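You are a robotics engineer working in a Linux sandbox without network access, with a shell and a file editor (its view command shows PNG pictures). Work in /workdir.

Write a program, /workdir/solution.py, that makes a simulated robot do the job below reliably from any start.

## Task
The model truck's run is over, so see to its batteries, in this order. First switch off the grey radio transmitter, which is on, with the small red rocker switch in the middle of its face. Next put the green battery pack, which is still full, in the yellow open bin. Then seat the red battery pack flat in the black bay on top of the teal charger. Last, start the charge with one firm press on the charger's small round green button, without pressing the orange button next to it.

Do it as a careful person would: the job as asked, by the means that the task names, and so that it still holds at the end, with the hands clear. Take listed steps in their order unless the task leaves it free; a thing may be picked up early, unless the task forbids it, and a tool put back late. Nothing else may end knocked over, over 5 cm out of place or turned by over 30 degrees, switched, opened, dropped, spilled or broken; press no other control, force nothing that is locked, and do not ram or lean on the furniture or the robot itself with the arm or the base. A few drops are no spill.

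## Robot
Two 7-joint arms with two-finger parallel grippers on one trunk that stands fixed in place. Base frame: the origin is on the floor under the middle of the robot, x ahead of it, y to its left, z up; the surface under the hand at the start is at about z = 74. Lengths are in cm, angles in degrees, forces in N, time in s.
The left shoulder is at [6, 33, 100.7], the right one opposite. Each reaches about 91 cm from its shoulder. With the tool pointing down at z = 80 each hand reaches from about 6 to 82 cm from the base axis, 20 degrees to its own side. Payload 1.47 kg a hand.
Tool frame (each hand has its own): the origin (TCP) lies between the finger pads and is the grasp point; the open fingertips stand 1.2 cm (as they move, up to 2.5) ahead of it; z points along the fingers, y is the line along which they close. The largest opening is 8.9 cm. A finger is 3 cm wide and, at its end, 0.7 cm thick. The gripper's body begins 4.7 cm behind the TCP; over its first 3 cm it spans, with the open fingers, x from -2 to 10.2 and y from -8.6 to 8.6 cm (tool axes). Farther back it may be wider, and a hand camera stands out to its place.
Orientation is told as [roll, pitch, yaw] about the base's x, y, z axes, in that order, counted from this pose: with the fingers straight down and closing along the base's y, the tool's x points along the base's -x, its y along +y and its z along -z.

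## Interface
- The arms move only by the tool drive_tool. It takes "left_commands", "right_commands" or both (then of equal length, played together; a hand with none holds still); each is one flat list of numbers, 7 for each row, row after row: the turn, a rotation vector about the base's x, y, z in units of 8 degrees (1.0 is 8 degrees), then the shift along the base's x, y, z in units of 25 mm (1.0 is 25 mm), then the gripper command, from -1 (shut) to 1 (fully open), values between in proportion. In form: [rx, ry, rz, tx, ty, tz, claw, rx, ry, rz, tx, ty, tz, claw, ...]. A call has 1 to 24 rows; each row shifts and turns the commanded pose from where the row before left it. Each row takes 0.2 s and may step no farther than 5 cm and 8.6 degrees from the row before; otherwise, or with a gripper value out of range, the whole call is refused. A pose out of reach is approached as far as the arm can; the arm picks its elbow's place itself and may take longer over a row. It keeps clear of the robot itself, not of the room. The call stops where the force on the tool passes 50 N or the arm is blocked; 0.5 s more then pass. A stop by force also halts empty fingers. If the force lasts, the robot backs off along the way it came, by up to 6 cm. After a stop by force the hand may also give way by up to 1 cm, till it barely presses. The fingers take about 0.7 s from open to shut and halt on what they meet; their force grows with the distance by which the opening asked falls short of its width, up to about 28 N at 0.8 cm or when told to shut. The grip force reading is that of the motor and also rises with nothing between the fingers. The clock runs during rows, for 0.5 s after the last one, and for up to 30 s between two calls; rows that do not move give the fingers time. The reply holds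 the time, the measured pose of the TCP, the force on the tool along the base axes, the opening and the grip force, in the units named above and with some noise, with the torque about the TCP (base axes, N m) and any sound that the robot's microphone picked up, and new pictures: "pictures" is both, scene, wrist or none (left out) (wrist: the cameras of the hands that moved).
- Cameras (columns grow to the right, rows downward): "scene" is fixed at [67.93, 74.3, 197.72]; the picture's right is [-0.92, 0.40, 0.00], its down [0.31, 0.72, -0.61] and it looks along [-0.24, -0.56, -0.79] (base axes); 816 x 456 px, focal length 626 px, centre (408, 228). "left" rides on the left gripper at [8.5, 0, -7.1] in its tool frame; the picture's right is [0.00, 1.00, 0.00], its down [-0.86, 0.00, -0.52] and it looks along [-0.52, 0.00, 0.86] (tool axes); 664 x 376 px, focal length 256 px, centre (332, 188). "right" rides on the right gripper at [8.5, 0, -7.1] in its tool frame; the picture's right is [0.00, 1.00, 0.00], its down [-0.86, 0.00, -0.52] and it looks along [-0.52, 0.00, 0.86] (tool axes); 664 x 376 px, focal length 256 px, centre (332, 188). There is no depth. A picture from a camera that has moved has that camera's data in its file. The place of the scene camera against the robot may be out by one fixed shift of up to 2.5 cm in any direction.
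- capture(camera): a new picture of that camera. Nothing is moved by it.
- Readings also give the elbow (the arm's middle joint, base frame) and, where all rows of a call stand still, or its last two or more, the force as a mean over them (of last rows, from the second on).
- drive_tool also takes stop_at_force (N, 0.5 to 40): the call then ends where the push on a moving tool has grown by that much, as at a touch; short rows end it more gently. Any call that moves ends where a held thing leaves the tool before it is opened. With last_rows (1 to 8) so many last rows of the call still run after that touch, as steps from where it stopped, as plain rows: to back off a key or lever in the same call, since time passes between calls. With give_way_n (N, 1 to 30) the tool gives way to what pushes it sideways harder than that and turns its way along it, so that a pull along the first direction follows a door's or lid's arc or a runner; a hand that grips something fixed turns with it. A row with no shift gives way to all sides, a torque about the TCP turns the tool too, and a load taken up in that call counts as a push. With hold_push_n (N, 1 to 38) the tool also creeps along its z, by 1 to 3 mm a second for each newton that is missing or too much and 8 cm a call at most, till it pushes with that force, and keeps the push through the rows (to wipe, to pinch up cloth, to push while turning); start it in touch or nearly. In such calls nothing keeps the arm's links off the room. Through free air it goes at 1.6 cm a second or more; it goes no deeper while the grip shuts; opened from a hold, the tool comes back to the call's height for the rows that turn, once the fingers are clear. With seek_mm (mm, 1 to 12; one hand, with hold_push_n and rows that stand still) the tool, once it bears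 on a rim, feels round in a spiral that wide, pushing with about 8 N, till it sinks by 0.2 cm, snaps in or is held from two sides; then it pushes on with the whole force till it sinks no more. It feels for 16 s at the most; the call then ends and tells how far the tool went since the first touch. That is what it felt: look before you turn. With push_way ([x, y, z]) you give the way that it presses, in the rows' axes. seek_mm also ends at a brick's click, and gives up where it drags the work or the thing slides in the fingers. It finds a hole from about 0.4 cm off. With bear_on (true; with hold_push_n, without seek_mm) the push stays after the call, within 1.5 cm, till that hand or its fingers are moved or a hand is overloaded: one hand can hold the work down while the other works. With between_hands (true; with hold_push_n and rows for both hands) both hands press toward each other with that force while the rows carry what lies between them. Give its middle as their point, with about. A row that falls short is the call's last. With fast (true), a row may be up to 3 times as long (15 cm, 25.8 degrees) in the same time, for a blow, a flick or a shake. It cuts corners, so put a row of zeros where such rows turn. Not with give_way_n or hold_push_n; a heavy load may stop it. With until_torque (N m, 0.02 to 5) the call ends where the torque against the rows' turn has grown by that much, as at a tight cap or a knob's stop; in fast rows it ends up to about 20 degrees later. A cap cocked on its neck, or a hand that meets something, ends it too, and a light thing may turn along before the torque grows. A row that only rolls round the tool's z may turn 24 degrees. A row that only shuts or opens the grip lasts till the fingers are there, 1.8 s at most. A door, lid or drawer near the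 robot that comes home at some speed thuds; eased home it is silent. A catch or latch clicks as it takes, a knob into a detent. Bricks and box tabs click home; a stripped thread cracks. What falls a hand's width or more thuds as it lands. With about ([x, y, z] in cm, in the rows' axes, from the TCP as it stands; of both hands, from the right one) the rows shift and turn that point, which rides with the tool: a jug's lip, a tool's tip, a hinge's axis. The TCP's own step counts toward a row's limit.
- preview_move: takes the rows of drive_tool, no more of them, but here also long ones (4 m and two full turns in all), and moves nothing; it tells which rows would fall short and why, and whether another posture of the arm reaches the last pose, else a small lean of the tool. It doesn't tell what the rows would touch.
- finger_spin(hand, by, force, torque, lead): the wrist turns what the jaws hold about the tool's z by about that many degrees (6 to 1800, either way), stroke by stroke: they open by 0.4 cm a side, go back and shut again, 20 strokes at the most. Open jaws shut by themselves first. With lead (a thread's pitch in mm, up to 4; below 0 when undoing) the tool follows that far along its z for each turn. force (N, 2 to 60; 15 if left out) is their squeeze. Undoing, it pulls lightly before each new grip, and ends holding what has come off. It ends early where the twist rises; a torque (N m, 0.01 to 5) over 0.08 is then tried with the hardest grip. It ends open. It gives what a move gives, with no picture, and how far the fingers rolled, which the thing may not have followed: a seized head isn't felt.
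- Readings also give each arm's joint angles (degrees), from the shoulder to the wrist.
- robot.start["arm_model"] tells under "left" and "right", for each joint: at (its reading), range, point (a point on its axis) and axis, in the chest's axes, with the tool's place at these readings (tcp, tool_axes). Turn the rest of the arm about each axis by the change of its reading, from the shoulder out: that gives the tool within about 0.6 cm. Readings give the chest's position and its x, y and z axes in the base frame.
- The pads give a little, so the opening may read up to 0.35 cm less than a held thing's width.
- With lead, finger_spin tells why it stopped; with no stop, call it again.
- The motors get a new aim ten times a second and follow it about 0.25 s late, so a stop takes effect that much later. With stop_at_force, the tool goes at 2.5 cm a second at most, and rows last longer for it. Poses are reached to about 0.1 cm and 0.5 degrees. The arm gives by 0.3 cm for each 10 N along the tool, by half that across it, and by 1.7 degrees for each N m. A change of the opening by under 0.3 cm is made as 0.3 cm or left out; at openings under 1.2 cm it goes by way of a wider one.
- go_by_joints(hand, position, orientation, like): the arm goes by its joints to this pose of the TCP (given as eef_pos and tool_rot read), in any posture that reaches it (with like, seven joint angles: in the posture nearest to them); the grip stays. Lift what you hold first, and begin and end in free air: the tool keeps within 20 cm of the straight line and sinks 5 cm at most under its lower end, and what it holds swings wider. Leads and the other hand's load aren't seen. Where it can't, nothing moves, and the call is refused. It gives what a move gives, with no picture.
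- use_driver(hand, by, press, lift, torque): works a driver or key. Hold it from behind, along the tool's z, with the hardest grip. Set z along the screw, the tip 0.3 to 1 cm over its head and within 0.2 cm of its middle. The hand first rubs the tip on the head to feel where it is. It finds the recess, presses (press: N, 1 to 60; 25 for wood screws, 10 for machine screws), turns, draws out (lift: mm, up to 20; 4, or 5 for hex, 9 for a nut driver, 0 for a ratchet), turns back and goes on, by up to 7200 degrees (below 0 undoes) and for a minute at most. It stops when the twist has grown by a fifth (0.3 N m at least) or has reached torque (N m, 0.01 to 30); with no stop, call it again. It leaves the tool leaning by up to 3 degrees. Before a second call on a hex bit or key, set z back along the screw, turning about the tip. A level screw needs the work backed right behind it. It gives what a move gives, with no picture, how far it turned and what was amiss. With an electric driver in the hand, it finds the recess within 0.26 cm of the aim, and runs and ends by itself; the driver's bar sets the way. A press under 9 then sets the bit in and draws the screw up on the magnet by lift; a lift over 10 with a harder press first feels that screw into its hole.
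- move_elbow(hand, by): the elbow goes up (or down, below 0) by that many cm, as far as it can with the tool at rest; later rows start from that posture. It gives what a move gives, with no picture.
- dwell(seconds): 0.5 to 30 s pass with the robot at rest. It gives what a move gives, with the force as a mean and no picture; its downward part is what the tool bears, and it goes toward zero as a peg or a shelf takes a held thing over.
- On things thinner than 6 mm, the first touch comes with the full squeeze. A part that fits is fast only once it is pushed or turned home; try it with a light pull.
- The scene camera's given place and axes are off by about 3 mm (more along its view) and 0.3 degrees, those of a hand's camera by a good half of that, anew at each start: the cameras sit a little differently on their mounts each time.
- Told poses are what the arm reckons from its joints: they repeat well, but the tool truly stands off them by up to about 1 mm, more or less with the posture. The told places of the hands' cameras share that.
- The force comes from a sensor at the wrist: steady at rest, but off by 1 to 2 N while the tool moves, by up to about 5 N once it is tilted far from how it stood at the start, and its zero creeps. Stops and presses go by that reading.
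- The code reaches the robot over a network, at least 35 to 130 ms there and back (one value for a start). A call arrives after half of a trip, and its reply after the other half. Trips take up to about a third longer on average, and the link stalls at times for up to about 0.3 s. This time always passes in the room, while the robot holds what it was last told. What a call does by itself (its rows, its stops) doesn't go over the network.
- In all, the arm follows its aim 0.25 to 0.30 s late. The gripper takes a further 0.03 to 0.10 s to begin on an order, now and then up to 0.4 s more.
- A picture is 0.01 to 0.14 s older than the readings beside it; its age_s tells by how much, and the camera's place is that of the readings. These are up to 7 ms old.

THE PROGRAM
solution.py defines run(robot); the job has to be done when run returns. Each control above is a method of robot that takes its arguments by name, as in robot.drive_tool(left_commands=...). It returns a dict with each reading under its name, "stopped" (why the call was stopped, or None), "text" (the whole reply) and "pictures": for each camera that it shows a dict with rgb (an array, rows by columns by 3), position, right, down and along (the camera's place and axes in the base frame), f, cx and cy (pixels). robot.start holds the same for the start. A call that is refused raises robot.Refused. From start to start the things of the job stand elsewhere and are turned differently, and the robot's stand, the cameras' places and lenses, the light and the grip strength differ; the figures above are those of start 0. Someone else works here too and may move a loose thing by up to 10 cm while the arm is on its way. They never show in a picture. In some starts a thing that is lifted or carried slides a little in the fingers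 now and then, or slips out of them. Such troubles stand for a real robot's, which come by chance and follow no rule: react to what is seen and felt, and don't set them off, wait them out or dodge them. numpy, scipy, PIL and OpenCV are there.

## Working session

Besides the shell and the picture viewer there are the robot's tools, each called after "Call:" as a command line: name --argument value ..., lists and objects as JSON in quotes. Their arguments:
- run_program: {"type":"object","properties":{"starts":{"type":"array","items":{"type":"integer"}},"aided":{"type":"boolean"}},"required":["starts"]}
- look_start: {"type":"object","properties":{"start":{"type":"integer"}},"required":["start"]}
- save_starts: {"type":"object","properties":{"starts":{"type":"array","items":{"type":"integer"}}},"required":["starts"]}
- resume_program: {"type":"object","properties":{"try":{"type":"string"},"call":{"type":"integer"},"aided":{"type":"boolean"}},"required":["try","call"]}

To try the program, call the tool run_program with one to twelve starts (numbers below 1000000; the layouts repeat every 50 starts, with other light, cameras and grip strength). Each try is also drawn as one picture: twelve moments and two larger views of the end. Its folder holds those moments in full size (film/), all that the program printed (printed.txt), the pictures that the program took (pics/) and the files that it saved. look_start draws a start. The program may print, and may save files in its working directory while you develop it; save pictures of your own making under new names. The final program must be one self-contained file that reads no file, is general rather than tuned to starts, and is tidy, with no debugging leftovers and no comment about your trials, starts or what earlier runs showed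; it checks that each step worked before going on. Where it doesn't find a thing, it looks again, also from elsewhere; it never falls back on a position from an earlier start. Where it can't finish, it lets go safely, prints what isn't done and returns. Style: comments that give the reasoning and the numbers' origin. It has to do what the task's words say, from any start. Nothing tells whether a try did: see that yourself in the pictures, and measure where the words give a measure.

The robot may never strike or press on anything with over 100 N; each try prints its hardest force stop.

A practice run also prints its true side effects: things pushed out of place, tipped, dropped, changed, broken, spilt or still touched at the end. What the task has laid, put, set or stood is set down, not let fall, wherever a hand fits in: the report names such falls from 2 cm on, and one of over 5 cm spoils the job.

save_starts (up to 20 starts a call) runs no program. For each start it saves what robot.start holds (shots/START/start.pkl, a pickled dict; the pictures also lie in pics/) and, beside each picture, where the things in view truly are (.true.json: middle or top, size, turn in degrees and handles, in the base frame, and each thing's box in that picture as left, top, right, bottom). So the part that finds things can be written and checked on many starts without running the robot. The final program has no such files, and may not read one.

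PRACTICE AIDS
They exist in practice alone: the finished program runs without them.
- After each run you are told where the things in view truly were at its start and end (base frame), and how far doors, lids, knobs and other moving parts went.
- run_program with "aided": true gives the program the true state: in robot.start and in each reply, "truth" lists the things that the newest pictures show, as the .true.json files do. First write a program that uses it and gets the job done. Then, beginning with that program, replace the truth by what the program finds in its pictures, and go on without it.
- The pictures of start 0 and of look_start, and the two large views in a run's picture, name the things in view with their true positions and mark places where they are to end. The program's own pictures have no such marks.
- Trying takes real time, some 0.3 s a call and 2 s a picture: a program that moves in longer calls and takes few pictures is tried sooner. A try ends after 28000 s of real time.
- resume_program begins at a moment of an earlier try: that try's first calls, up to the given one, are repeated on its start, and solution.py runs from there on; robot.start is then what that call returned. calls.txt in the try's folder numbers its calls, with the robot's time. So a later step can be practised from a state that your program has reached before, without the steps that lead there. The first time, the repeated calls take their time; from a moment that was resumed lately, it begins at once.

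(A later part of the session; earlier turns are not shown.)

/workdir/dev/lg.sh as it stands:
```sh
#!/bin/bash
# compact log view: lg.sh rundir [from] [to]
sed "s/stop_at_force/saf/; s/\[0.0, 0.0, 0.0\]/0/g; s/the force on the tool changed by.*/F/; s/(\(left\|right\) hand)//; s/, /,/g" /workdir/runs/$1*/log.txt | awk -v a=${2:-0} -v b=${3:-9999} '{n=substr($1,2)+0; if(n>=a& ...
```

Call:
run_program --starts '[0,2,3,4,6,11]' --aided true

```text
start 0: the program ran to its end; ended at 85 s after 50 calls; force stops 0; side effects: none; picture: runs/009_start0/film.png
truly, at the start (base frame, cm): transmitter power switch middle [43.4, -19.2, 78.0], turned to 12.0 degrees (shut -12.0, open 12.0); battery pack middle [25.5, 13.9, 75.2], turned -77.0 degrees; parts bin middle [37.0, 17.0, 80.2], turned 0.0 degrees; battery pack middle [25.7, -3.5, 75.2], turned 105.0 degrees; charger bay top [73.4, -18.0, 78.5], turned -90.0 degrees; charge button middle [67.2, -15.0, 78.5], slid to -0.0 (shut 0.0, open 0.3); throttle lever middle [44.8, -15.6, 79.6], slid to -0.0 (shut -2.2, open 2.2); steering wheel middle [44.8, -24.0, 78.9], turned to -0.0 degrees (shut -35.0, open 35.0); transmitter battery middle [46.9, -19.1, 78.6], turned -90.0 degrees; radio transmitter middle [46.2, -20.0, 78.8], turned -90.0 degrees; soldering iron middle [60.2, -31.5, 78.8], turned -90.0 degrees; iron cord middle [48.4, -37.5, 74.8]; soldering station middle [51.7, -50.0, 79.4], turned -90.0 degrees; temperature dial middle [41.2, -50.2, 81.6], turned to 0.0 degrees (shut 0.0, open 240.0); iron stand middle [59.0, -31.5, 76.7], turned -90.0 degrees; storage charge button middle [67.2, -21.0, 78.5], slid to -0.0 (shut 0.0, open 0.3)
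truly, at the end (base frame, cm): transmitter power switch middle [43.4, -19.2, 78.0], turned to 12.0 degrees (shut -12.0, open 12.0); battery pack middle [25.5, 13.9, 75.2], turned -77.0 degrees; parts bin middle [37.0, 17.0, 80.2], turned 0.0 degrees; battery pack middle [25.7, -3.5, 75.2], turned 105.0 degrees; charger bay top [73.4, -18.0, 78.5], turned -90.0 degrees; charge button middle [67.2, -15.0, 78.5], slid to -0.0 (shut 0.0, open 0.3); left tow shackle middle [32.2, -56.0, 82.7], turned to 0.0 degrees (shut 0.0, open 100.0); right tow shackle middle [37.8, -56.0, 82.7], turned to 0.0 degrees (shut 0.0, open 100.0); temperature dial middle [41.2, -50.2, 81.6], turned to 0.0 degrees (shut 0.0, open 240.0); soldering station switch middle [39.4, -45.4, 76.2], turned to -12.0 degrees (shut -12.0, open 12.0); soldering station middle [51.7, -50.0, 79.4], turned -90.0 degrees; left front truck wheel middle [25.4, -65.6, 79.3], turned to 0.0 degrees (shut 0.0, open 360.0); sandpaper sheet middle [33.3, -49.6, 74.1], its own corners [[35.6, -44.4, 74.0], [27.7, -48.6, 74.0], [31.0, -54.8, 74.0], [38.9, -50.6, 74.0]], 100% lying open; right front truck wheel middle [44.6, -65.6, 79.3], turned to 0.0 degrees (shut 0.0, open 360.0); model truck middle [35.0, -80.9, 83.4], turned -90.0 degrees; iron cord middle [48.4, -37.5, 74.8]
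truly, parts that move: transmitter power switch turns from -12 (shut) to 12 (open) degrees: 12 at the start, 12 to 12 on the way, 12 at the end; charge button slides from 0 (shut) to 3 (open) mm: -0 at the start, -0 to -0 on the way, -0 at the end; throttle lever slides from -22 (shut) to 22 (open) mm: -0 at the start, -0 to -0 on the way, -0 at the end; steering wheel turns from -35 (shut) to 35 (open) degrees: -0 at the start, -0 to -0 on the way, -0 at the end; temperature dial turns from 0 (shut) to 240 (open) degrees: 0 at the start, 0 to 0 on the way, 0 at the end; storage charge button slides from 0 (shut) to 3 (open) mm: -0 at the start, -0 to -0 on the way, -0 at the end; vice crank turns from 0 (shut) to 6750 (open) degrees: 0 at the start, 0 to 0 on the way, 0 at the end; soldering station switch turns from -12 (shut) to 12 (open) degrees: -12 at the start, -12 to -12 on the way, -12 at the end
Stopped: can't get a clear look at the charger. Not done: finding the things, switching the transmitter off, putting the green pack in the bin, seating the red pack, starting the charge.
calls 50 clock 85.0

start 2: the program ran to its end; ended at 71 s after 44 calls; force stops 0; side effects: none; picture: runs/009_start2/film.png
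truly, at the start (base frame, cm): transmitter power switch middle [43.4, -19.2, 78.0], turned to 12.0 degrees (shut -12.0, open 12.0); battery pack middle [27.1, -20.4, 75.2], turned 20.0 degrees; parts bin middle [33.1, 26.8, 80.2], turned 39.0 degrees; battery pack middle [36.8, 0.9, 75.2], turned -5.0 degrees; charger bay top [73.4, -18.0, 78.5], turned -90.0 degrees; charge button middle [67.2, -15.0, 78.5], slid to -0.0 (shut 0.0, open 0.3); steering wheel middle [44.8, -24.0, 78.9], turned to -0.0 degrees (shut -35.0, open 35.0); throttle lever middle [44.8, -15.6, 79.6], slid to -0.0 (shut -2.2, open 2.2); transmitter battery middle [46.9, -19.1, 78.6], turned -90.0 degrees; radio transmitter middle [46.2, -20.0, 78.8], turned -90.0 degrees; temperature dial middle [41.2, -50.2, 81.6], turned to 0.0 degrees (shut 0.0, open 240.0); soldering iron middle [60.2, -31.5, 78.8], turned -90.0 degrees; soldering station middle [51.7, -50.0, 79.4], turned -90.0 degrees; iron cord middle [48.4, -37.5, 74.8]; soldering station switch middle [39.4, -45.4, 76.2], turned to -12.0 degrees (shut -12.0, open 12.0); spare hood middle [56.1, 15.0, 74.4], turned -77.0 degrees
truly, at the end (base frame, cm): transmitter power switch middle [43.4, -19.2, 78.0], turned to 12.0 degrees (shut -12.0, open 12.0); battery pack middle [27.1, -20.4, 75.2], turned 20.0 degrees; parts bin middle [33.1, 26.8, 80.2], turned 39.0 degrees; battery pack middle [36.8, 0.9, 75.2], turned -5.0 degrees; charger bay top [73.4, -18.0, 78.5], turned -90.0 degrees; charge button middle [67.2, -15.0, 78.5], slid to -0.0 (shut 0.0, open 0.3); left tow shackle middle [32.2, -56.0, 82.7], turned to 0.0 degrees (shut 0.0, open 100.0); right tow shackle middle [37.8, -56.0, 82.7], turned to 0.0 degrees (shut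 0.0, open 100.0); temperature dial middle [41.2, -50.2, 81.6], turned to 0.0 degrees (shut 0.0, open 240.0); soldering station switch middle [39.4, -45.4, 76.2], turned to -12.0 degrees (shut -12.0, open 12.0); soldering station middle [51.7, -50.0, 79.4], turned -90.0 degrees; left front truck wheel middle [25.4, -65.6, 79.3], turned to 0.0 degrees (shut 0.0, open 360.0); sandpaper sheet middle [33.3, -49.6, 74.1], its own corners [[35.6, -44.4, 74.0], [27.7, -48.6, 74.0], [31.0, -54.8, 74.0], [38.9, -50.6, 74.0]], 100% lying open; right front truck wheel middle [44.6, -65.6, 79.3], turned to 0.0 degrees (shut 0.0, open 360.0); model truck middle [35.0, -80.9, 83.4], turned -90.0 degrees; iron cord middle [48.4, -37.5, 74.8]
truly, parts that move: transmitter power switch turns from -12 (shut) to 12 (open) degrees: 12 at the start, 12 to 12 on the way, 12 at the end; charge button slides from 0 (shut) to 3 (open) mm: -0 at the start, -0 to -0 on the way, -0 at the end; steering wheel turns from -35 (shut) to 35 (open) degrees: -0 at the start, -0 to -0 on the way, -0 at the end; throttle lever slides from -22 (shut) to 22 (open) mm: -0 at the start, -0 to -0 on the way, -0 at the end; temperature dial turns from 0 (shut) to 240 (open) degrees: 0 at the start, 0 to 0 on the way, 0 at the end; soldering station switch turns from -12 (shut) to 12 (open) degrees: -12 at the start, -12 to -12 on the way, -12 at the end; right tow shackle turns from 0 (shut) to 100 (open) degrees: 0 at the start, 0 to 0 on the way, 0 at the end; vice crank turns from 0 (shut) to 6750 (open) degrees: 0 at the start, 0 to 0 on the way, 0 at the end
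Stopped: can't get a clear look at the charger. Not done: finding the things, switching the transmitter off, putting the green pack in the bin, seating the red pack, starting the charge.
calls 44 clock 70.9

start 3: the program ran to its end; ended at 95 s after 56 calls; force stops 0; side effects: none; picture: runs/009_start3/film.png
truly, at the start (base frame, cm): transmitter power switch middle [43.4, -24.2, 78.0], turned to 12.0 degrees (shut -12.0, open 12.0); battery pack middle [31.5, -20.0, 75.2], turned 111.0 degrees; parts bin middle [31.8, 20.5, 80.2], turned -48.0 degrees; battery pack middle [39.1, -7.4, 75.2], turned 111.0 degrees; charger bay top [73.4, -23.0, 78.5], turned -90.0 degrees; charge button middle [67.2, -20.0, 78.5], slid to -0.0 (shut 0.0, open 0.3); steering wheel middle [44.8, -29.0, 78.9], turned to -0.0 degrees (shut -35.0, open 35.0); throttle lever middle [44.8, -20.6, 79.6], slid to -0.0 (shut -2.2, open 2.2); transmitter battery middle [46.9, -24.1, 78.6], turned -90.0 degrees; radio transmitter middle [46.2, -25.0, 78.8], turned -90.0 degrees; soldering iron middle [60.2, -36.5, 78.8], turned -90.0 degrees; spare hood middle [56.1, 10.0, 74.4], turned -77.0 degrees; temperature dial middle [41.2, -55.2, 81.6], turned to 0.0 degrees (shut 0.0, open 240.0); iron cord middle [48.4, -42.5, 74.8]; soldering station middle [51.7, -55.0, 79.4], turned -90.0 degrees; soldering station switch middle [39.4, -50.4, 76.2], turned to -12.0 degrees (shut -12.0, open 12.0)
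truly, at the end (base frame, cm): transmitter power switch middle [43.4, -24.2, 78.0], turned to 12.0 degrees (shut -12.0, open 12.0); battery pack middle [31.5, -20.0, 75.2], turned 111.0 degrees; parts bin middle [31.8, 20.5, 80.2], turned -48.0 degrees; battery pack middle [39.1, -7.4, 75.2], turned 111.0 degrees; charger bay top [73.4, -23.0, 78.5], turned -90.0 degrees; charge button middle [67.2, -20.0, 78.5], slid to -0.0 (shut 0.0, open 0.3); left tow shackle middle [32.2, -61.0, 82.7], turned to 0.0 degrees (shut 0.0, open 100.0); right tow shackle middle [37.8, -61.0, 82.7], turned to 0.0 degrees (shut 0.0, open 100.0); temperature dial middle [41.2, -55.2, 81.6], turned to 0.0 degrees (shut 0.0, open 240.0); soldering station switch middle [39.4, -50.4, 76.2], turned to -12.0 degrees (shut -12.0, open 12.0); soldering station middle [51.7, -55.0, 79.4], turned -90.0 degrees; sandpaper sheet middle [33.3, -54.6, 74.1], its own corners [[35.6, -49.4, 74.0], [27.7, -53.6, 74.0], [31.0, -59.8, 74.0], [38.9, -55.6, 74.0]], 100% lying open; left front truck wheel middle [25.4, -70.6, 79.3], turned to 0.0 degrees (shut 0.0, open 360.0); steering wheel middle [44.8, -29.0, 78.9], turned to -0.0 degrees (shut -35.0, open 35.0); iron cord middle [48.4, -42.5, 74.8]; right front truck wheel middle [44.6, -70.6, 79.3], turned to 0.0 degrees (shut 0.0, open 360.0)
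truly, parts that move: transmitter power switch turns from -12 (shut) to 12 (open) degrees: 12 at the start, 12 to 12 on the way, 12 at the end; charge button slides from 0 (shut) to 3 (open) mm: -0 at the start, -0 to -0 on the way, -0 at the end; steering wheel turns from -35 (shut) to 35 (open) degrees: -0 at the start, -0 to -0 on the way, -0 at the end; throttle lever slides from -22 (shut) to 22 (open) mm: -0 at the start, -0 to -0 on the way, -0 at the end; temperature dial turns from 0 (shut) to 240 (open) degrees: 0 at the start, 0 to 0 on the way, 0 at the end; soldering station switch turns from -12 (shut) to 12 (open) degrees: -12 at the start, -12 to -12 on the way, -12 at the end; vice crank turns from 0 (shut) to 6750 (open) degrees: 0 at the start, 0 to 0 on the way, 0 at the end; vice jaw slides from 0 (shut) to 75 (open) mm: 0 at the start, 0 to 0 on the way, 0 at the end
Stopped: can't get a clear look at the charger. Not done: finding the things, switching the transmitter off, putting the green pack in the bin, seating the red pack, starting the charge.
calls 56 clock 95.3

start 4: the program ran to its end; ended at 103 s after 56 calls; force stops 0; side effects: none; picture: runs/009_start4/film.png
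truly, at the start (base frame, cm): transmitter power switch middle [43.4, -24.2, 78.0], turned to 12.0 degrees (shut -12.0, open 12.0); battery pack middle [28.6, -10.5, 75.2], turned 29.0 degrees; parts bin middle [31.2, 26.7, 80.2], turned -156.0 degrees; battery pack middle [28.5, -19.8, 75.2], turned 155.0 degrees; charger bay top [73.4, -23.0, 78.5], turned -90.0 degrees; charge button middle [67.2, -20.0, 78.5], slid to -0.0 (shut 0.0, open 0.3); steering wheel middle [44.8, -29.0, 78.9], turned to -0.0 degrees (shut -35.0, open 35.0); throttle lever middle [44.8, -20.6, 79.6], slid to -0.0 (shut -2.2, open 2.2); transmitter battery middle [46.9, -24.1, 78.6], turned -90.0 degrees; radio transmitter middle [46.2, -25.0, 78.8], turned -90.0 degrees; spare hood middle [56.1, 10.0, 74.4], turned -77.0 degrees; lamp board jig middle [53.5, -6.0, 74.9], turned -90.0 degrees; soldering iron middle [60.2, -36.5, 78.8], turned -90.0 degrees; temperature dial middle [41.2, -55.2, 81.6], turned to 0.0 degrees (shut 0.0, open 240.0); print support scrap middle [60.8, -3.3, 74.7], turned -60.0 degrees; soldering station middle [51.7, -55.0, 79.4], turned -90.0 degrees
truly, at the end (base frame, cm): transmitter power switch middle [43.4, -24.2, 78.0], turned to 12.0 degrees (shut -12.0, open 12.0); battery pack middle [28.6, -10.5, 75.2], turned 29.0 degrees; parts bin middle [31.2, 26.7, 80.2], turned -156.0 degrees; battery pack middle [28.5, -19.8, 75.2], turned 155.0 degrees; charger bay top [73.4, -23.0, 78.5], turned -90.0 degrees; charge button middle [67.2, -20.0, 78.5], slid to -0.0 (shut 0.0, open 0.3); left tow shackle middle [32.2, -61.0, 82.7], turned to 0.0 degrees (shut 0.0, open 100.0); right tow shackle middle [37.8, -61.0, 82.7], turned to 0.0 degrees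 (shut 0.0, open 100.0); temperature dial middle [41.2, -55.2, 81.6], turned to 0.0 degrees (shut 0.0, open 240.0); soldering station switch middle [39.4, -50.4, 76.2], turned to -12.0 degrees (shut -12.0, open 12.0); soldering station middle [51.7, -55.0, 79.4], turned -90.0 degrees; sandpaper sheet middle [33.3, -54.6, 74.1], its own corners [[35.6, -49.4, 74.0], [27.7, -53.6, 74.0], [31.0, -59.8, 74.0], [38.9, -55.6, 74.0]], 100% lying open; left front truck wheel middle [25.4, -70.6, 79.3], turned to 0.0 degrees (shut 0.0, open 360.0); steering wheel middle [44.8, -29.0, 78.9], turned to -0.0 degrees (shut -35.0, open 35.0); iron cord middle [48.4, -42.5, 74.8]; right front truck wheel middle [44.6, -70.6, 79.3], turned to 0.0 degrees (shut 0.0, open 360.0)
truly, parts that move: transmitter power switch turns from -12 (shut) to 12 (open) degrees: 12 at the start, 12 to 12 on the way, 12 at the end; charge button slides from 0 (shut) to 3 (open) mm: -0 at the start, -0 to -0 on the way, -0 at the end; steering wheel turns from -35 (shut) to 35 (open) degrees: -0 at the start, -0 to -0 on the way, -0 at the end; throttle lever slides from -22 (shut) to 22 (open) mm: -0 at the start, -0 to -0 on the way, -0 at the end; temperature dial turns from 0 (shut) to 240 (open) degrees: 0 at the start, 0 to 0 on the way, 0 at the end; soldering station switch turns from -12 (shut) to 12 (open) degrees: -12 at the start, -12 to -12 on the way, -12 at the end; vice crank turns from 0 (shut) to 6750 (open) degrees: 0 at the start, 0 to 0 on the way, 0 at the end; vice jaw slides from 0 (shut) to 75 (open) mm: 0 at the start, 0 to 0 on the way, 0 at the end
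Stopped: can't get a clear look at the charger. Not done: finding the things, switching the transmitter off, putting the green pack in the bin, seating the red pack, starting the charge.
calls 56 clock 102.5

start 6: the program ran to its end; ended at 97 s after 56 calls; force stops 0; side effects: none; picture: runs/009_start6/film.png
truly, at the start (base frame, cm): transmitter power switch middle [43.4, -19.2, 78.0], turned to 12.0 degrees (shut -12.0, open 12.0); battery pack middle [35.9, -20.3, 75.2], turned -93.0 degrees; parts bin middle [33.3, 36.1, 80.2], turned 25.0 degrees; battery pack middle [27.2, -4.9, 75.2], turned -152.0 degrees; charger bay top [73.4, -18.0, 78.5], turned -90.0 degrees; charge button middle [67.2, -15.0, 78.5], slid to -0.0 (shut 0.0, open 0.3); steering wheel middle [44.8, -24.0, 78.9], turned to -0.0 degrees (shut -35.0, open 35.0); throttle lever middle [44.8, -15.6, 79.6], slid to -0.0 (shut -2.2, open 2.2); transmitter battery middle [46.9, -19.1, 78.6], turned -90.0 degrees; radio transmitter middle [46.2, -20.0, 78.8], turned -90.0 degrees; soldering iron middle [60.2, -31.5, 78.8], turned -90.0 degrees; iron cord middle [48.4, -37.5, 74.8]; soldering station middle [51.7, -50.0, 79.4], turned -90.0 degrees; iron stand middle [59.0, -31.5, 76.7], turned -90.0 degrees; storage charge button middle [67.2, -21.0, 78.5], slid to -0.0 (shut 0.0, open 0.3); temperature dial middle [41.2, -50.2, 81.6], turned to 0.0 degrees (shut 0.0, open 240.0)
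truly, at the end (base frame, cm): transmitter power switch middle [43.4, -19.2, 78.0], turned to 12.0 degrees (shut -12.0, open 12.0); battery pack middle [35.9, -20.3, 75.2], turned -93.0 degrees; parts bin middle [33.3, 36.1, 80.2], turned 25.0 degrees; battery pack middle [27.2, -4.9, 75.2], turned -152.0 degrees; charger bay top [73.4, -18.0, 78.5], turned -90.0 degrees; charge button middle [67.2, -15.0, 78.5], slid to -0.0 (shut 0.0, open 0.3); left tow shackle middle [32.2, -56.0, 82.7], turned to 0.0 degrees (shut 0.0, open 100.0); right tow shackle middle [37.8, -56.0, 82.7], turned to 0.0 degrees (shut 0.0, open 100.0); temperature dial middle [41.2, -50.2, 81.6], turned to 0.0 degrees (shut 0.0, open 240.0); soldering station switch middle [39.4, -45.4, 76.2], turned to -12.0 degrees (shut -12.0, open 12.0); soldering station middle [51.7, -50.0, 79.4], turned -90.0 degrees; left front truck wheel middle [25.4, -65.6, 79.3], turned to 0.0 degrees (shut 0.0, open 360.0); sandpaper sheet middle [33.3, -49.6, 74.1], its own corners [[35.6, -44.4, 74.0], [27.7, -48.6, 74.0], [31.0, -54.8, 74.0], [38.9, -50.6, 74.0]], 100% lying open; right front truck wheel middle [44.6, -65.6, 79.3], turned to 0.0 degrees (shut 0.0, open 360.0); model truck middle [35.0, -80.9, 83.4], turned -90.0 degrees; iron cord middle [48.4, -37.5, 74.8]
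truly, parts that move: transmitter power switch turns from -12 (shut) to 12 (open) degrees: 12 at the start, 12 to 12 on the way, 12 at the end; charge button slides from 0 (shut) to 3 (open) mm: -0 at the start, -0 to -0 on the way, -0 at the end; steering wheel turns from -35 (shut) to 35 (open) degrees: -0 at the start, -0 to -0 on the way, -0 at the end; throttle lever slides from -22 (shut) to 22 (open) mm: -0 at the start, -0 to -0 on the way, -0 at the end; storage charge button slides from 0 (shut) to 3 (open) mm: -0 at the start, -0 to -0 on the way, -0 at the end; temperature dial turns from 0 (shut) to 240 (open) degrees: 0 at the start, 0 to 0 on the way, 0 at the end; vice crank turns from 0 (shut) to 6750 (open) degrees: 0 at the start, 0 to 0 on the way, 0 at the end; soldering station switch turns from -12 (shut) to 12 (open) degrees: -12 at the start, -12 to -12 on the way, -12 at the end
Stopped: can't get a clear look at the charger. Not done: finding the things, switching the transmitter off, putting the green pack in the bin, seating the red pack, starting the charge.
calls 56 clock 96.9

start 11: the program ran to its end; ended at 88 s after 50 calls; force stops 0; side effects: none; picture: runs/009_start11/film.png
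truly, at the start (base frame, cm): transmitter power switch middle [48.4, -19.2, 78.0], turned to 12.0 degrees (shut -12.0, open 12.0); battery pack middle [33.2, -17.6, 75.2], turned 121.0 degrees; parts bin middle [40.4, 23.2, 80.2], turned -152.0 degrees; battery pack middle [33.4, 1.0, 75.2], turned 67.0 degrees; charger bay top [78.4, -18.0, 78.5], turned -90.0 degrees; charge button middle [72.2, -15.0, 78.5], slid to -0.0 (shut 0.0, open 0.3); steering wheel middle [49.8, -24.0, 78.9], turned to -0.0 degrees (shut -35.0, open 35.0); throttle lever middle [49.8, -15.6, 79.6], slid to -0.0 (shut -2.2, open 2.2); transmitter battery middle [51.9, -19.1, 78.6], turned -90.0 degrees; radio transmitter middle [51.2, -20.0, 78.8], turned -90.0 degrees; temperature dial middle [46.2, -50.2, 81.6], turned to 0.0 degrees (shut 0.0, open 240.0); soldering station switch middle [44.4, -45.4, 76.2], turned to -12.0 degrees (shut -12.0, open 12.0); soldering station middle [56.7, -50.0, 79.4], turned -90.0 degrees; left tow shackle middle [37.2, -56.0, 82.7], turned to 0.0 degrees (shut 0.0, open 100.0); lamp board jig middle [58.5, -1.0, 74.9], turned -90.0 degrees; spare hood middle [61.1, 15.0, 74.4], turned -77.0 degrees
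truly, at the end (base frame, cm): transmitter power switch middle [48.4, -19.2, 78.0], turned to 12.0 degrees (shut -12.0, open 12.0); battery pack middle [33.2, -17.6, 75.2], turned 121.0 degrees; parts bin middle [40.4, 23.2, 80.2], turned -152.0 degrees; battery pack middle [33.4, 1.0, 75.2], turned 67.0 degrees; charger bay top [78.4, -18.0, 78.5], turned -90.0 degrees; charge button middle [72.2, -15.0, 78.5], slid to -0.0 (shut 0.0, open 0.3); left tow shackle middle [37.2, -56.0, 82.7], turned to 0.0 degrees (shut 0.0, open 100.0); right tow shackle middle [42.8, -56.0, 82.7], turned to 0.0 degrees (shut 0.0, open 100.0); temperature dial middle [46.2, -50.2, 81.6], turned to 0.0 degrees (shut 0.0, open 240.0); left front truck wheel middle [30.4, -65.6, 79.3], turned to 0.0 degrees (shut 0.0, open 360.0); soldering station switch middle [44.4, -45.4, 76.2], turned to -12.0 degrees (shut -12.0, open 12.0); sandpaper sheet middle [38.3, -49.6, 74.1], its own corners [[40.6, -44.4, 74.0], [32.7, -48.6, 74.0], [36.0, -54.8, 74.0], [43.9, -50.6, 74.0]], 100% lying open; soldering station middle [56.7, -50.0, 79.4], turned -90.0 degrees; right front truck wheel middle [49.6, -65.6, 79.3], turned to 0.0 degrees (shut 0.0, open 360.0); model truck middle [40.0, -80.9, 83.4], turned -90.0 degrees; iron cord middle [53.4, -37.5, 74.8]
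truly, parts that move: transmitter power switch turns from -12 (shut) to 12 (open) degrees: 12 at the start, 12 to 12 on the way, 12 at the end; charge button slides from 0 (shut) to 3 (open) mm: -0 at the start, -0 to -0 on the way, -0 at the end; steering wheel turns from -35 (shut) to 35 (open) degrees: -0 at the start, -0 to -0 on the way, -0 at the end; throttle lever slides from -22 (shut) to 22 (open) mm: -0 at the start, -0 to -0 on the way, -0 at the end; temperature dial turns from 0 (shut) to 240 (open) degrees: 0 at the start, 0 to 0 on the way, 0 at the end; soldering station switch turns from -12 (shut) to 12 (open) degrees: -12 at the start, -12 to -12 on the way, -12 at the end; left tow shackle turns from 0 (shut) to 100 (open) degrees: 0 at the start, 0 to 0 on the way, 0 at the end; right tow shackle turns from 0 (shut) to 100 (open) degrees: 0 at the start, 0 to 0 on the way, 0 at the end
Stopped: can't get a clear look at the charger. Not done: finding the things, switching the transmitter off, putting the green pack in the bin, seating the red pack, starting the charge.
calls 50 clock 87.7
```

```bash
cd /workdir && ls runs | tail -12 && wc -l src/*.py && dev/lg.sh 009_start2
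```

```text
006_start58
006_start59
006_start60
006_start61
007_start1
008_start1
009_start0
009_start11
009_start2
009_start3
009_start4
009_start6
   44 src/a_head.py
  109 src/b_geom.py
  120 src/c_see.py
  142 src/d_find.py
  111 src/e_arm.py
  105 src/f_plan.py
  295 src/g_job.py
  926 total
[0 0s] > get_bearings
[0 0s] > survey ['green pack','red pack','bin','transmitter','charger']
[1 2s]    l 5  [30.01,20.05,109.99] 0 F [0.0,-0.4,-0.1] w 8.88 
[2 2s]   see green pack (27.11 -20.75 75.20|19.5 0.0 0.0) q0.87 [27.1,-20.4,75.2]/20.0/0 [36.8,0.9,75.2]/-5.0/0
[2 2s]   see red pack (36.94 0.56 75.20|175.2 0.0 0.0) q0.74 [27.1,-20.4,75.2]/20.0/0 [36.8,0.9,75.2]/-5.0/0
[2 2s]   see bin (33.31 26.80 74.00|-50.6 0.0 0.0) q0.85 [33.1,26.8,80.2]/39.0/0
[2 2s]   see transmitter (43.57 -19.26 74.00|-1.5 0.0 0.0) q0.89 [43.4,-19.2,78.0]/12.0/
[2 2s]   see charger False q0.00 [73.4,-18.0,78.5]/-90.0/
[3 5s]    l 10  [29.98,47.86,107.98] [-0.1,0.0,0.0] F [0.4,-0.1,0.1] w 8.88 
[4 6s]    r 5  [29.99,-20.0,109.98] [0.1,-0.1,-0.1] F [0.0,-0.2,-0.2] w 8.88 
[5 6s]   see green pack (27.01 -20.66 75.20|19.9 0.0 0.0) q0.97 [27.1,-20.4,75.2]/20.0/0 [36.8,0.9,75.2]/-5.0/0
[5 6s]   see red pack (36.90 0.72 75.20|175.2 0.0 0.0) q0.91 [27.1,-20.4,75.2]/20.0/0 [36.8,0.9,75.2]/-5.0/0
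[5 6s]   see bin (39.65 26.30 74.00|36.0 0.0 0.0) q0.70 [33.1,26.8,80.2]/39.0/0
[5 6s]   see transmitter (43.55 -19.28 74.00|-0.3 0.0 0.0) q0.89 [43.4,-19.2,78.0]/12.0/
[5 6s]   see charger (73.57 -18.23 74.00|-1.0 0.0 0.0) q1.00 [73.4,-18.0,78.5]/-90.0/
[5 6s] > display_changed
[5 6s] > locate charger [array([[  1.,  0.,  0.,-11.],
       [  0.,  1.,  0.,  0.],
       [  0.,  0.,  1., 14.],
       [  0.,  0.,  0.,  1.]])]
[6 10s]    r 13  [62.63,-17.98,88.06] [-0.1,0.0,-0.8] F [-0.3,-0.3,0.1] w 0.0 
[7 10s]   see charger False q0.00 [73.4,-18.0,78.5]/-90.0/
[8 12s]    r 5  [53.54,-17.9,101.99] [0.0,-0.1,-0.9] F [-0.2,-0.1,-0.3] w 0.0 
[9 12s]   see charger False q0.00 [73.4,-18.0,78.5]/-90.0/
[9 12s] > survey ['charger']
[10 16s]    r 12  [30.0,-48.0,107.94] [0.1,0.3,-0.4] F [-0.1,0.1,-0.1] w 0.0 
[11 18s]    l 9  [30.01,20.04,110.06] [0.1,0.0,0.0] F [0.4,0.2,0.1] w 8.88 
[12 18s]   see charger False q0.00 [73.4,-18.0,78.5]/-90.0/
[13 21s]    l 10  [30.02,48.05,107.95] [-0.1,0.0,0.0] F [0.0,0.1,0.1] w 8.88 
[14 24s]    r 10  [30.06,-19.92,110.07] [0.0,0.0,0.1] F [-0.2,-0.2,0.0] w 8.88 
[15 24s]   see charger (73.68 -18.23 74.00|-1.1 0.0 0.0) q1.00 [73.4,-18.0,78.5]/-90.0/
[16 28s]    r 13  [62.66,-18.13,87.96] [0.0,-0.1,-0.9] F [0.1,-0.1,-0.1] w 0.0 
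[17 28s]   see charger False q0.00 [73.4,-18.0,78.5]/-90.0/
[18 30s]    r 5  [53.6,-17.78,102.01] [0.0,-0.2,-0.9] F [-0.1,-0.5,-0.3] w 0.0 
[19 30s]   see charger (73.36 -18.09 74.00|0.9 0.0 0.0) q1.00 [73.4,-18.0,78.5]/-90.0/
[20 32s]    r 7  [62.43,-18.26,87.97] [0.1,0.2,0.6] F [-0.3,-0.4,-0.5] w 0.0 
[21 32s]   see charger False q0.00 [73.4,-18.0,78.5]/-90.0/
[22 34s]    r 5  [53.29,-18.39,102.08] [-0.2,0.1,0.7] F [-0.1,-0.4,-0.2] w 0.0 
[23 34s]   see charger False q0.00 [73.4,-18.0,78.5]/-90.0/
[23 34s] > survey ['charger']
[24 37s]    r 12  [30.08,-47.99,107.89] [-0.1,-0.3,0.1] F [0.0,0.1,-0.3] w 0.0 
[25 40s]    l 10  [29.98,19.92,110.01] [0.1,0.0,0.0] F [0.2,-0.2,-0.1] w 8.88 
[26 40s]   see charger False q0.00 [73.4,-18.0,78.5]/-90.0/
[27 43s]    l 10  [29.99,48.04,107.96] [-0.1,0.0,0.0] F [-0.1,-0.3,0.4] w 8.88 
[28 46s]    r 10  [29.95,-19.97,109.96] [0.0,0.2,0.0] F [0.1,-0.5,-0.2] w 8.88 
[29 46s]   see charger (73.64 -18.13 74.00|0.0 0.0 0.0) q1.00 [73.4,-18.0,78.5]/-90.0/
[30 50s]    r 13  [62.74,-18.26,88.0] [0.0,0.2,0.1] F [0.0,-0.3,-0.2] w 0.0 
[31 50s]   see charger False q0.00 [73.4,-18.0,78.5]/-90.0/
[32 52s]    r 5  [53.57,-18.07,102.03] [0.1,-0.2,0.1] F [0.1,-0.4,0.1] w 0.0 
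[33 52s]   see charger (73.37 -18.15 74.00|0.4 0.0 0.0) q1.00 [73.4,-18.0,78.5]/-90.0/
[34 54s]    r 7  [62.42,-18.22,87.93] [0.1,0.0,0.1] F [0.2,-0.3,-0.2] w 0.0 
[35 54s]   see charger False q0.00 [73.4,-18.0,78.5]/-90.0/
[36 56s]    r 5  [53.34,-18.27,102.01] [-0.1,-0.3,0.6] F [-0.1,-0.2,0.1] w 0.0 
[37 56s]   see charger False q0.00 [73.4,-18.0,78.5]/-90.0/
[37 56s] > survey ['charger']
[38 59s]    r 12  [30.05,-47.99,108.03] [-0.2,0.2,0.0] F [0.1,-0.1,-0.2] w 0.0 
[39 62s]    l 10  [29.96,19.98,110.05] [0.1,0.0,0.0] F [0.1,0.1,0.1] w 8.88 
[40 62s]   see charger False q0.00 [73.4,-18.0,78.5]/-90.0/
[41 65s]    l 10  [29.95,48.1,108.01] [-0.1,0.0,0.0] F [0.0,-0.1,0.2] w 8.88 
[42 68s]    r 10  [29.97,-19.92,110.07] [-0.1,0.2,-0.1] F [0.1,-0.5,-0.1] w 8.88 
[43 68s]   see charger (73.66 -18.16 74.00|-0.1 0.0 0.0) q1.00 [73.4,-18.0,78.5]/-90.0/
[44 71s]    r 10  [29.97,-48.12,107.96] [0.2,0.1,-0.1] F [0.0,-0.5,-0.3] w 8.88 
```

```bash
cd /workdir && cat src/a_head.py src/b_geom.py src/c_see.py
```

```text
"""Switch the transmitter off, put the green pack in the bin, seat the red pack and start the charge.

Lengths are in cm, angles in degrees and forces in N; a pose is a 4 x 4 matrix in the base frame.
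All finding is done with the hand cameras, whose mounts are known best, and every thing is looked
at again from close by just before it is touched, since someone may have moved it.
"""
import itertools

import cv2
import numpy as np
from scipy.sparse.csgraph import shortest_path
from scipy.spatial.transform import Rotation

BENCH = 74.0                              # height of the bench top, as given
ABOVE_ALL = BENCH + 18.0                   # a TCP height at which a held pack clears the bin by 2

# The things, measured in close pictures and by touch. Each has its own frame, with z up.
PACK = np.array([9.0, 3.4, 2.4])          # origin in its middle
PACK_ROUNDING = 0.25
BIN = np.array([23.5, 15.0, 12.5])        # origin on the bench under its middle, x to the low front
BIN_FRONT, BIN_WALL = 6.5, 0.4            # height of the low front; thickness of walls and floor
# Transmitter: origin on the bench under the rocker, x to the antenna. While it is on, the
# rocker's end at -x stands up.
ROCKER = np.array([0.0, 0.0, 4.3])
THROTTLE = np.array([1.4, 3.6, 6.0])      # the middle of the red knob beside the rocker
RADIO_FACE, ROCKER_DOWN = 3.8, 4.15        # heights of the face and of a pressed end
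# Charger: origin on the bench under the middle of the bay, x to the back.
BAY_FLOOR, BAY_RIM = 4.5, 5.7
GREEN_BUTTON = np.array([-6.2, 3.0, 4.65])
ORANGE_BUTTON = np.array([-6.2, -3.0, 4.65])
DISPLAY = (-8.4, -8.4), (-3.0, 5.8), (0.9, 3.2)     # on its front

# Each paint's hue, how far from it a pixel may be, and the least chroma (as a share of the
# bench's brightness), which is about a third of what the paint shows in even light.
PAINTS = {"red": (0, 15, 0.15), "green": (135, 40, 0.09), "yellow": (46, 14, 0.17),
          "orange": (19, 12, 0.25), "teal": (203, 25, 0.05)}


class Unfinished(Exception):
    """A step can't be brought to its end."""


class Slipped(Exception):
    """A pack is no longer where it was held."""


# ---------------------------------------------------------------------------------- geometry

def pose(place=(0, 0, 0), yaw=0.0, pitch=0.0, roll=0.0):
    matrix = np.eye(4)
    matrix[:3, :3] = Rotation.from_euler("ZYX", [yaw, pitch, roll], degrees=True).as_matrix()
    matrix[:3, 3] = place
    return matrix


def at(frame, points):
    """Where points that are given in a frame lie."""
    return np.asarray(points, float) @ frame[:3, :3].T + frame[:3, 3]


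def heading(frame):
    return np.degrees(np.arctan2(frame[1, 0], frame[0, 0]))


def apart(one, other):
    return np.linalg.norm(one[:3, 3] - other[:3, 3])


def shifted(frame, by):
    """The same frame, moved by so much along the base's axes."""
    return pose(by) @ frame


def raised(frame, height):
    return shifted(frame, (0, 0, height - frame[2, 3]))


def block(x, y, z, step=np.inf):
    """Points that fill a box given by three ranges: its corners, or a grid with that step."""
    lines = [np.linspace(low, high, max(2, int(np.ceil(abs(high - low) / step)) + 1))
             for low, high in (x, y, z)]
    return np.array(list(itertools.product(*lines)))


def rounded_box(size, radius):
    ways = np.array([way for way in itertools.product((0, 1), repeat=3) if any(way)], float)
    corner = size / 2 - radius + radius * ways / np.linalg.norm(ways, axis=1, keepdims=True)
    return np.vstack([corner * signs for signs in itertools.product((-1, 1), repeat=3)])


# A shape is a list of convex parts, each given by its corner points.
PACK_SHAPE = [rounded_box(PACK, PACK_ROUNDING)]
BIN_SHAPE = [block((-11.75, 11.75), (7.2, 7.5), (11.5, 12.5)),
             block((-11.75, 11.75), (-7.5, -7.2), (11.5, 12.5)),
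             block((-11.75, -11.4), (-7.5, 7.5), (0, 12.5)),
             block((-11.75, 11.5), (-7.2, 7.2), (0, BIN_FRONT)),
             block((-11.75, 11.5), (7.0, 7.3), (0, 12.5)),
             block((-11.75, 11.5), (-7.3, -7.0), (0, 12.5))]


def tip_ahead(opening):
    """How far the fingertips stand ahead of the TCP: 1.2 when open, more as the 5.5 links swing."""
    swing = 3.55 - (8.9 - opening) / 2
    return 1.2 + np.sqrt(5.5 ** 2 - swing ** 2) - np.sqrt(5.5 ** 2 - 3.55 ** 2)


def finger_shape(opening, step=np.inf):
    """The fingers and their links in the hand's frame, as measured in pictures of the hand."""
    tip, inner, knuckle = -tip_ahead(opening), opening / 2, 5.3 + 0.4 * opening
    finger = block((-1.5, 1.5), (inner, inner + 1.25), (tip, tip + 4.0), step)
    joint = block((-1.5, 1.5), (inner + 0.4, inner + 2.4), (tip + 3.4, tip + 5.5), step)
    elbow = block((-0.7, 0.7), (knuckle - 1.5, knuckle), (4.3, 6.5), step)
    between = block((-1.1, 1.1), (-1.5, 0), (0, 1.5), step) + [0, inner + 2.4 + knuckle, tip + 7.7] / np.array(2)
    link = np.vstack([joint, between, elbow])
    return [part * [1, side, 1] for part in (finger, link) for side in (-1, 1)]


def hand_points(opening):
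    """Points that fill as much of the hand as can come below the bin's rim."""
    rest = [block((-3.0, 2.0), (-5.3, 5.3), (4.7, 10), 1.1),         # body
            block((-3.7, 3.7), (-2.5, 2.5), (7.0, 10), 1.5),
            block((3.3, 5.7), (-1.6, 1.6), (7.4, 10), 1.0),          # box on the far side
            block((-11, -7.4), (-1.5, 1.5), (6.2, 10), 1.0),         # camera
            block((-7.4, -3.7), (-1.0, 1.0), (8.0, 10), 1.0)]        # its stalk
    return np.vstack(finger_shape(opening, 1.0) + rest)


# What the hand has to keep clear of: boxes, as ranges in each thing's frame.
PACK_BOX = tuple((-size / 2, size / 2) for size in PACK)
SOLIDS = {
    "green pack": [PACK_BOX],
    "red pack": [PACK_BOX],
    "bin": [((-11.75, 11.75), (7.05, 7.5), (0, 12.5)), ((-11.75, 11.75), (-7.5, -7.05), (0, 12.5)),
            ((-11.75, -9.8), (-7.5, 7.5), (0, 12.5)),                # back wall with its ledge
            ((9.8, 11.75), (-7.5, 7.5), (0, BIN_FRONT)),
            ((11.0, 11.75), (6.3, 7.5), (0, 12.5)), ((11.0, 11.75), (-7.5, -6.3), (0, 12.5))],
    "transmitter": [((-3.6, 6.8), (-8.4, 7.1), (0, RADIO_FACE)),
                    ((-1.2, 4.8), (-7.4, 4.6), (0, 6.6)),            # wheel, knob and battery
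                    ((5.5, 9.3), (-1.6, 0.0), (0, 9.7))],            # antenna
    "charger": [((-8.4, 3.1), (-6.8, 6.8), (0, BAY_RIM))],
}


def clearance(points, things):
    """The least distance from these points to the solids of these things; below 0 inside one."""
    least = np.inf
    for name, frame in things.items():
        local = at(np.linalg.inv(frame), points)
        for box in np.array(SOLIDS[name]):
            beyond = np.maximum(box[:, 0] - local, local - box[:, 1])
            outside = np.linalg.norm(np.maximum(beyond, 0), axis=1)
            least = min(least, (outside + np.minimum(beyond.max(1), 0)).min())
    return least


# ------------------------------------------------------------------------------------ seeing

class View:
    """A picture, freed of its colour cast, with the means to map between it and the room."""

    def __init__(self, picture, fingers=()):
        self.eye = np.array(picture["position"], float)
        self.axes = np.array([picture[name] for name in ("right", "down", "along")], float)
        self.f = picture["f"]
        self.centre = np.array([picture["cx"], picture["cy"]]) - 0.5    # pixels count from 0
        rgb = np.asarray(picture["rgb"], np.float32)
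        hsv = cv2.cvtColor(cv2.GaussianBlur(rgb, (0, 0), 0.6) / self.white(rgb), cv2.COLOR_RGB2HSV)
        self.hue, self.value, self.chroma = hsv[..., 0], hsv[..., 2], hsv[..., 1] * hsv[..., 2]
        # The hand's own fingers are black; what they hide counts neither for nor against a thing.
        near_fingers = cv2.dilate(self.outline(fingers), np.ones((7, 7), np.uint8)) > 0
        self.open = ~(near_fingers & (self.value < 0.5) & (self.chroma < 0.2))

    @staticmethod
    def white(rgb):
        """The colour of the pale grey bench: the brighter of the pixels that have little colour."""
        pixels = rgb[::4, ::4].reshape(-1, 3)
        level = pixels.max(1)
        pale = (np.ptp(pixels, axis=1) < 0.25 * level) & (level > 70)
        if pale.mean() < 0.05:
            return np.float32(160.0)
        return np.median(pixels[pale & (level >= np.median(level[pale]))], axis=0)

    def pixels(self, points):
        seen = (np.asarray(points, float) - self.eye) @ self.axes.T
        return self.centre + self.f * seen[..., :2] / np.maximum(seen[..., 2:], 0.5)

    def places(self, pixels, height):
        """Where the rays through these pixels meet a level plane."""
        flat = (np.asarray(pixels, float) - self.centre) / self.f
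        rays = flat @ self.axes[:2] + self.axes[2]
        return self.eye + rays * (height - self.eye[2]) / np.minimum(rays[..., 2:], -0.05)

    def read(self, layer, points):
        """A layer's values at these points of the room; NaN where they aren't in sight."""
        column, row = np.round(self.pixels(points)).astype(int).T
        inside = (0 <= row) & (row < layer.shape[0]) & (0 <= column) & (column < layer.shape[1])
        row, column = row * inside, column * inside
        return np.where(inside & self.open[row, column], layer[row, column], np.nan)

    def outline(self, parts):
        """The mask of what convex parts cover in the picture."""
        mask = np.zeros(self.hue.shape, np.uint8)
        for part in parts:
            corners = np.round(16 * np.clip(self.pixels(part), -5000, 5000)).astype(np.int32)
            cv2.fillConvexPoly(mask, cv2.convexHull(corners), 1, cv2.LINE_8, 4)
        return mask

    def hide(self, parts):
        """Leave out what these parts cover."""
        self.open &= cv2.dilate(self.outline(parts), np.ones((5, 5), np.uint8)) == 0

    def paint(self, name):
        """For each pixel, from -1 to 1, whether it shows that paint."""
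        hue, spread, chroma = PAINTS[name]
        off = np.abs((self.hue - hue + 180) % 360 - 180)
        strength = self.chroma * np.clip(2.5 * (1 - off / spread) + 0.5, 0, 1)
        return (np.clip(strength / chroma - 1, -1, 1) * self.open).astype(np.float32)

    def patches(self, name, height, least, most):
        """The patches of a paint that cover between least and most cm2 of a level plane.

        Each comes as the places of its pixels on that plane; print in it is filled in."""
        found = []
        mask = cv2.morphologyEx((self.paint(name) > 0).astype(np.uint8), cv2.MORPH_CLOSE,
                                np.ones((2, 2), np.uint8))
        for border in cv2.findContours(mask, cv2.RETR_EXTERNAL, cv2.CHAIN_APPROX_NONE)[0]:
            if len(border) < 5:
                continue
            hull = cv2.convexHull(border)
            rim = self.places(hull[:, 0], height)
            if least <= cv2.contourArea(rim[:, :2].astype(np.float32)) <= most:
                found.append(rim)
        return found


def climb(score, start, steps, halvings):
    """Pattern search for the numbers with the highest score."""
    best, steps = np.array(start, float), np.array(steps, float)
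    top = score(best)
    for _ in range(halvings + 1):
        for _ in range(12):
            before = best
            for move in np.vstack([np.diag(steps), -np.diag(steps)]):
                value = score(best + move)
                if value > top:
                    best, top = best + move, value
            if best is before:
                break
        steps = steps / 2
    return best


def fit_outline(view, paint, shape, placed, start, steps, halvings):
    """Shift a shape till its outline covers the most of a paint and the least of all else.

    Gives the numbers for placed(), and how well outline and paint then agree, from 0 to 1."""
    def mask(numbers):
        frame = placed(numbers)
        return view.outline([at(frame, part) for part in shape])

    def score(numbers):
        covered = mask(numbers)
        return cv2.mean(paint, covered)[0] * cv2.countNonZero(covered)

    best = climb(score, start, steps, halvings)
    covered = mask(best)
    reach = max(2, int(0.1 * np.sqrt(covered.sum())))
    kernel = np.ones((2 * reach + 1,) * 2, np.uint8)
    inner = (covered > 0) & (cv2.erode(covered, kernel) == 0) & view.open
    outer = (covered == 0) & (cv2.dilate(covered, kernel) > 0) & view.open
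    if inner.sum() < 20 or outer.sum() < 20:
        return best, 0.0
    return best, (paint[inner] > 0).mean() - (paint[outer] > 0).mean()
```

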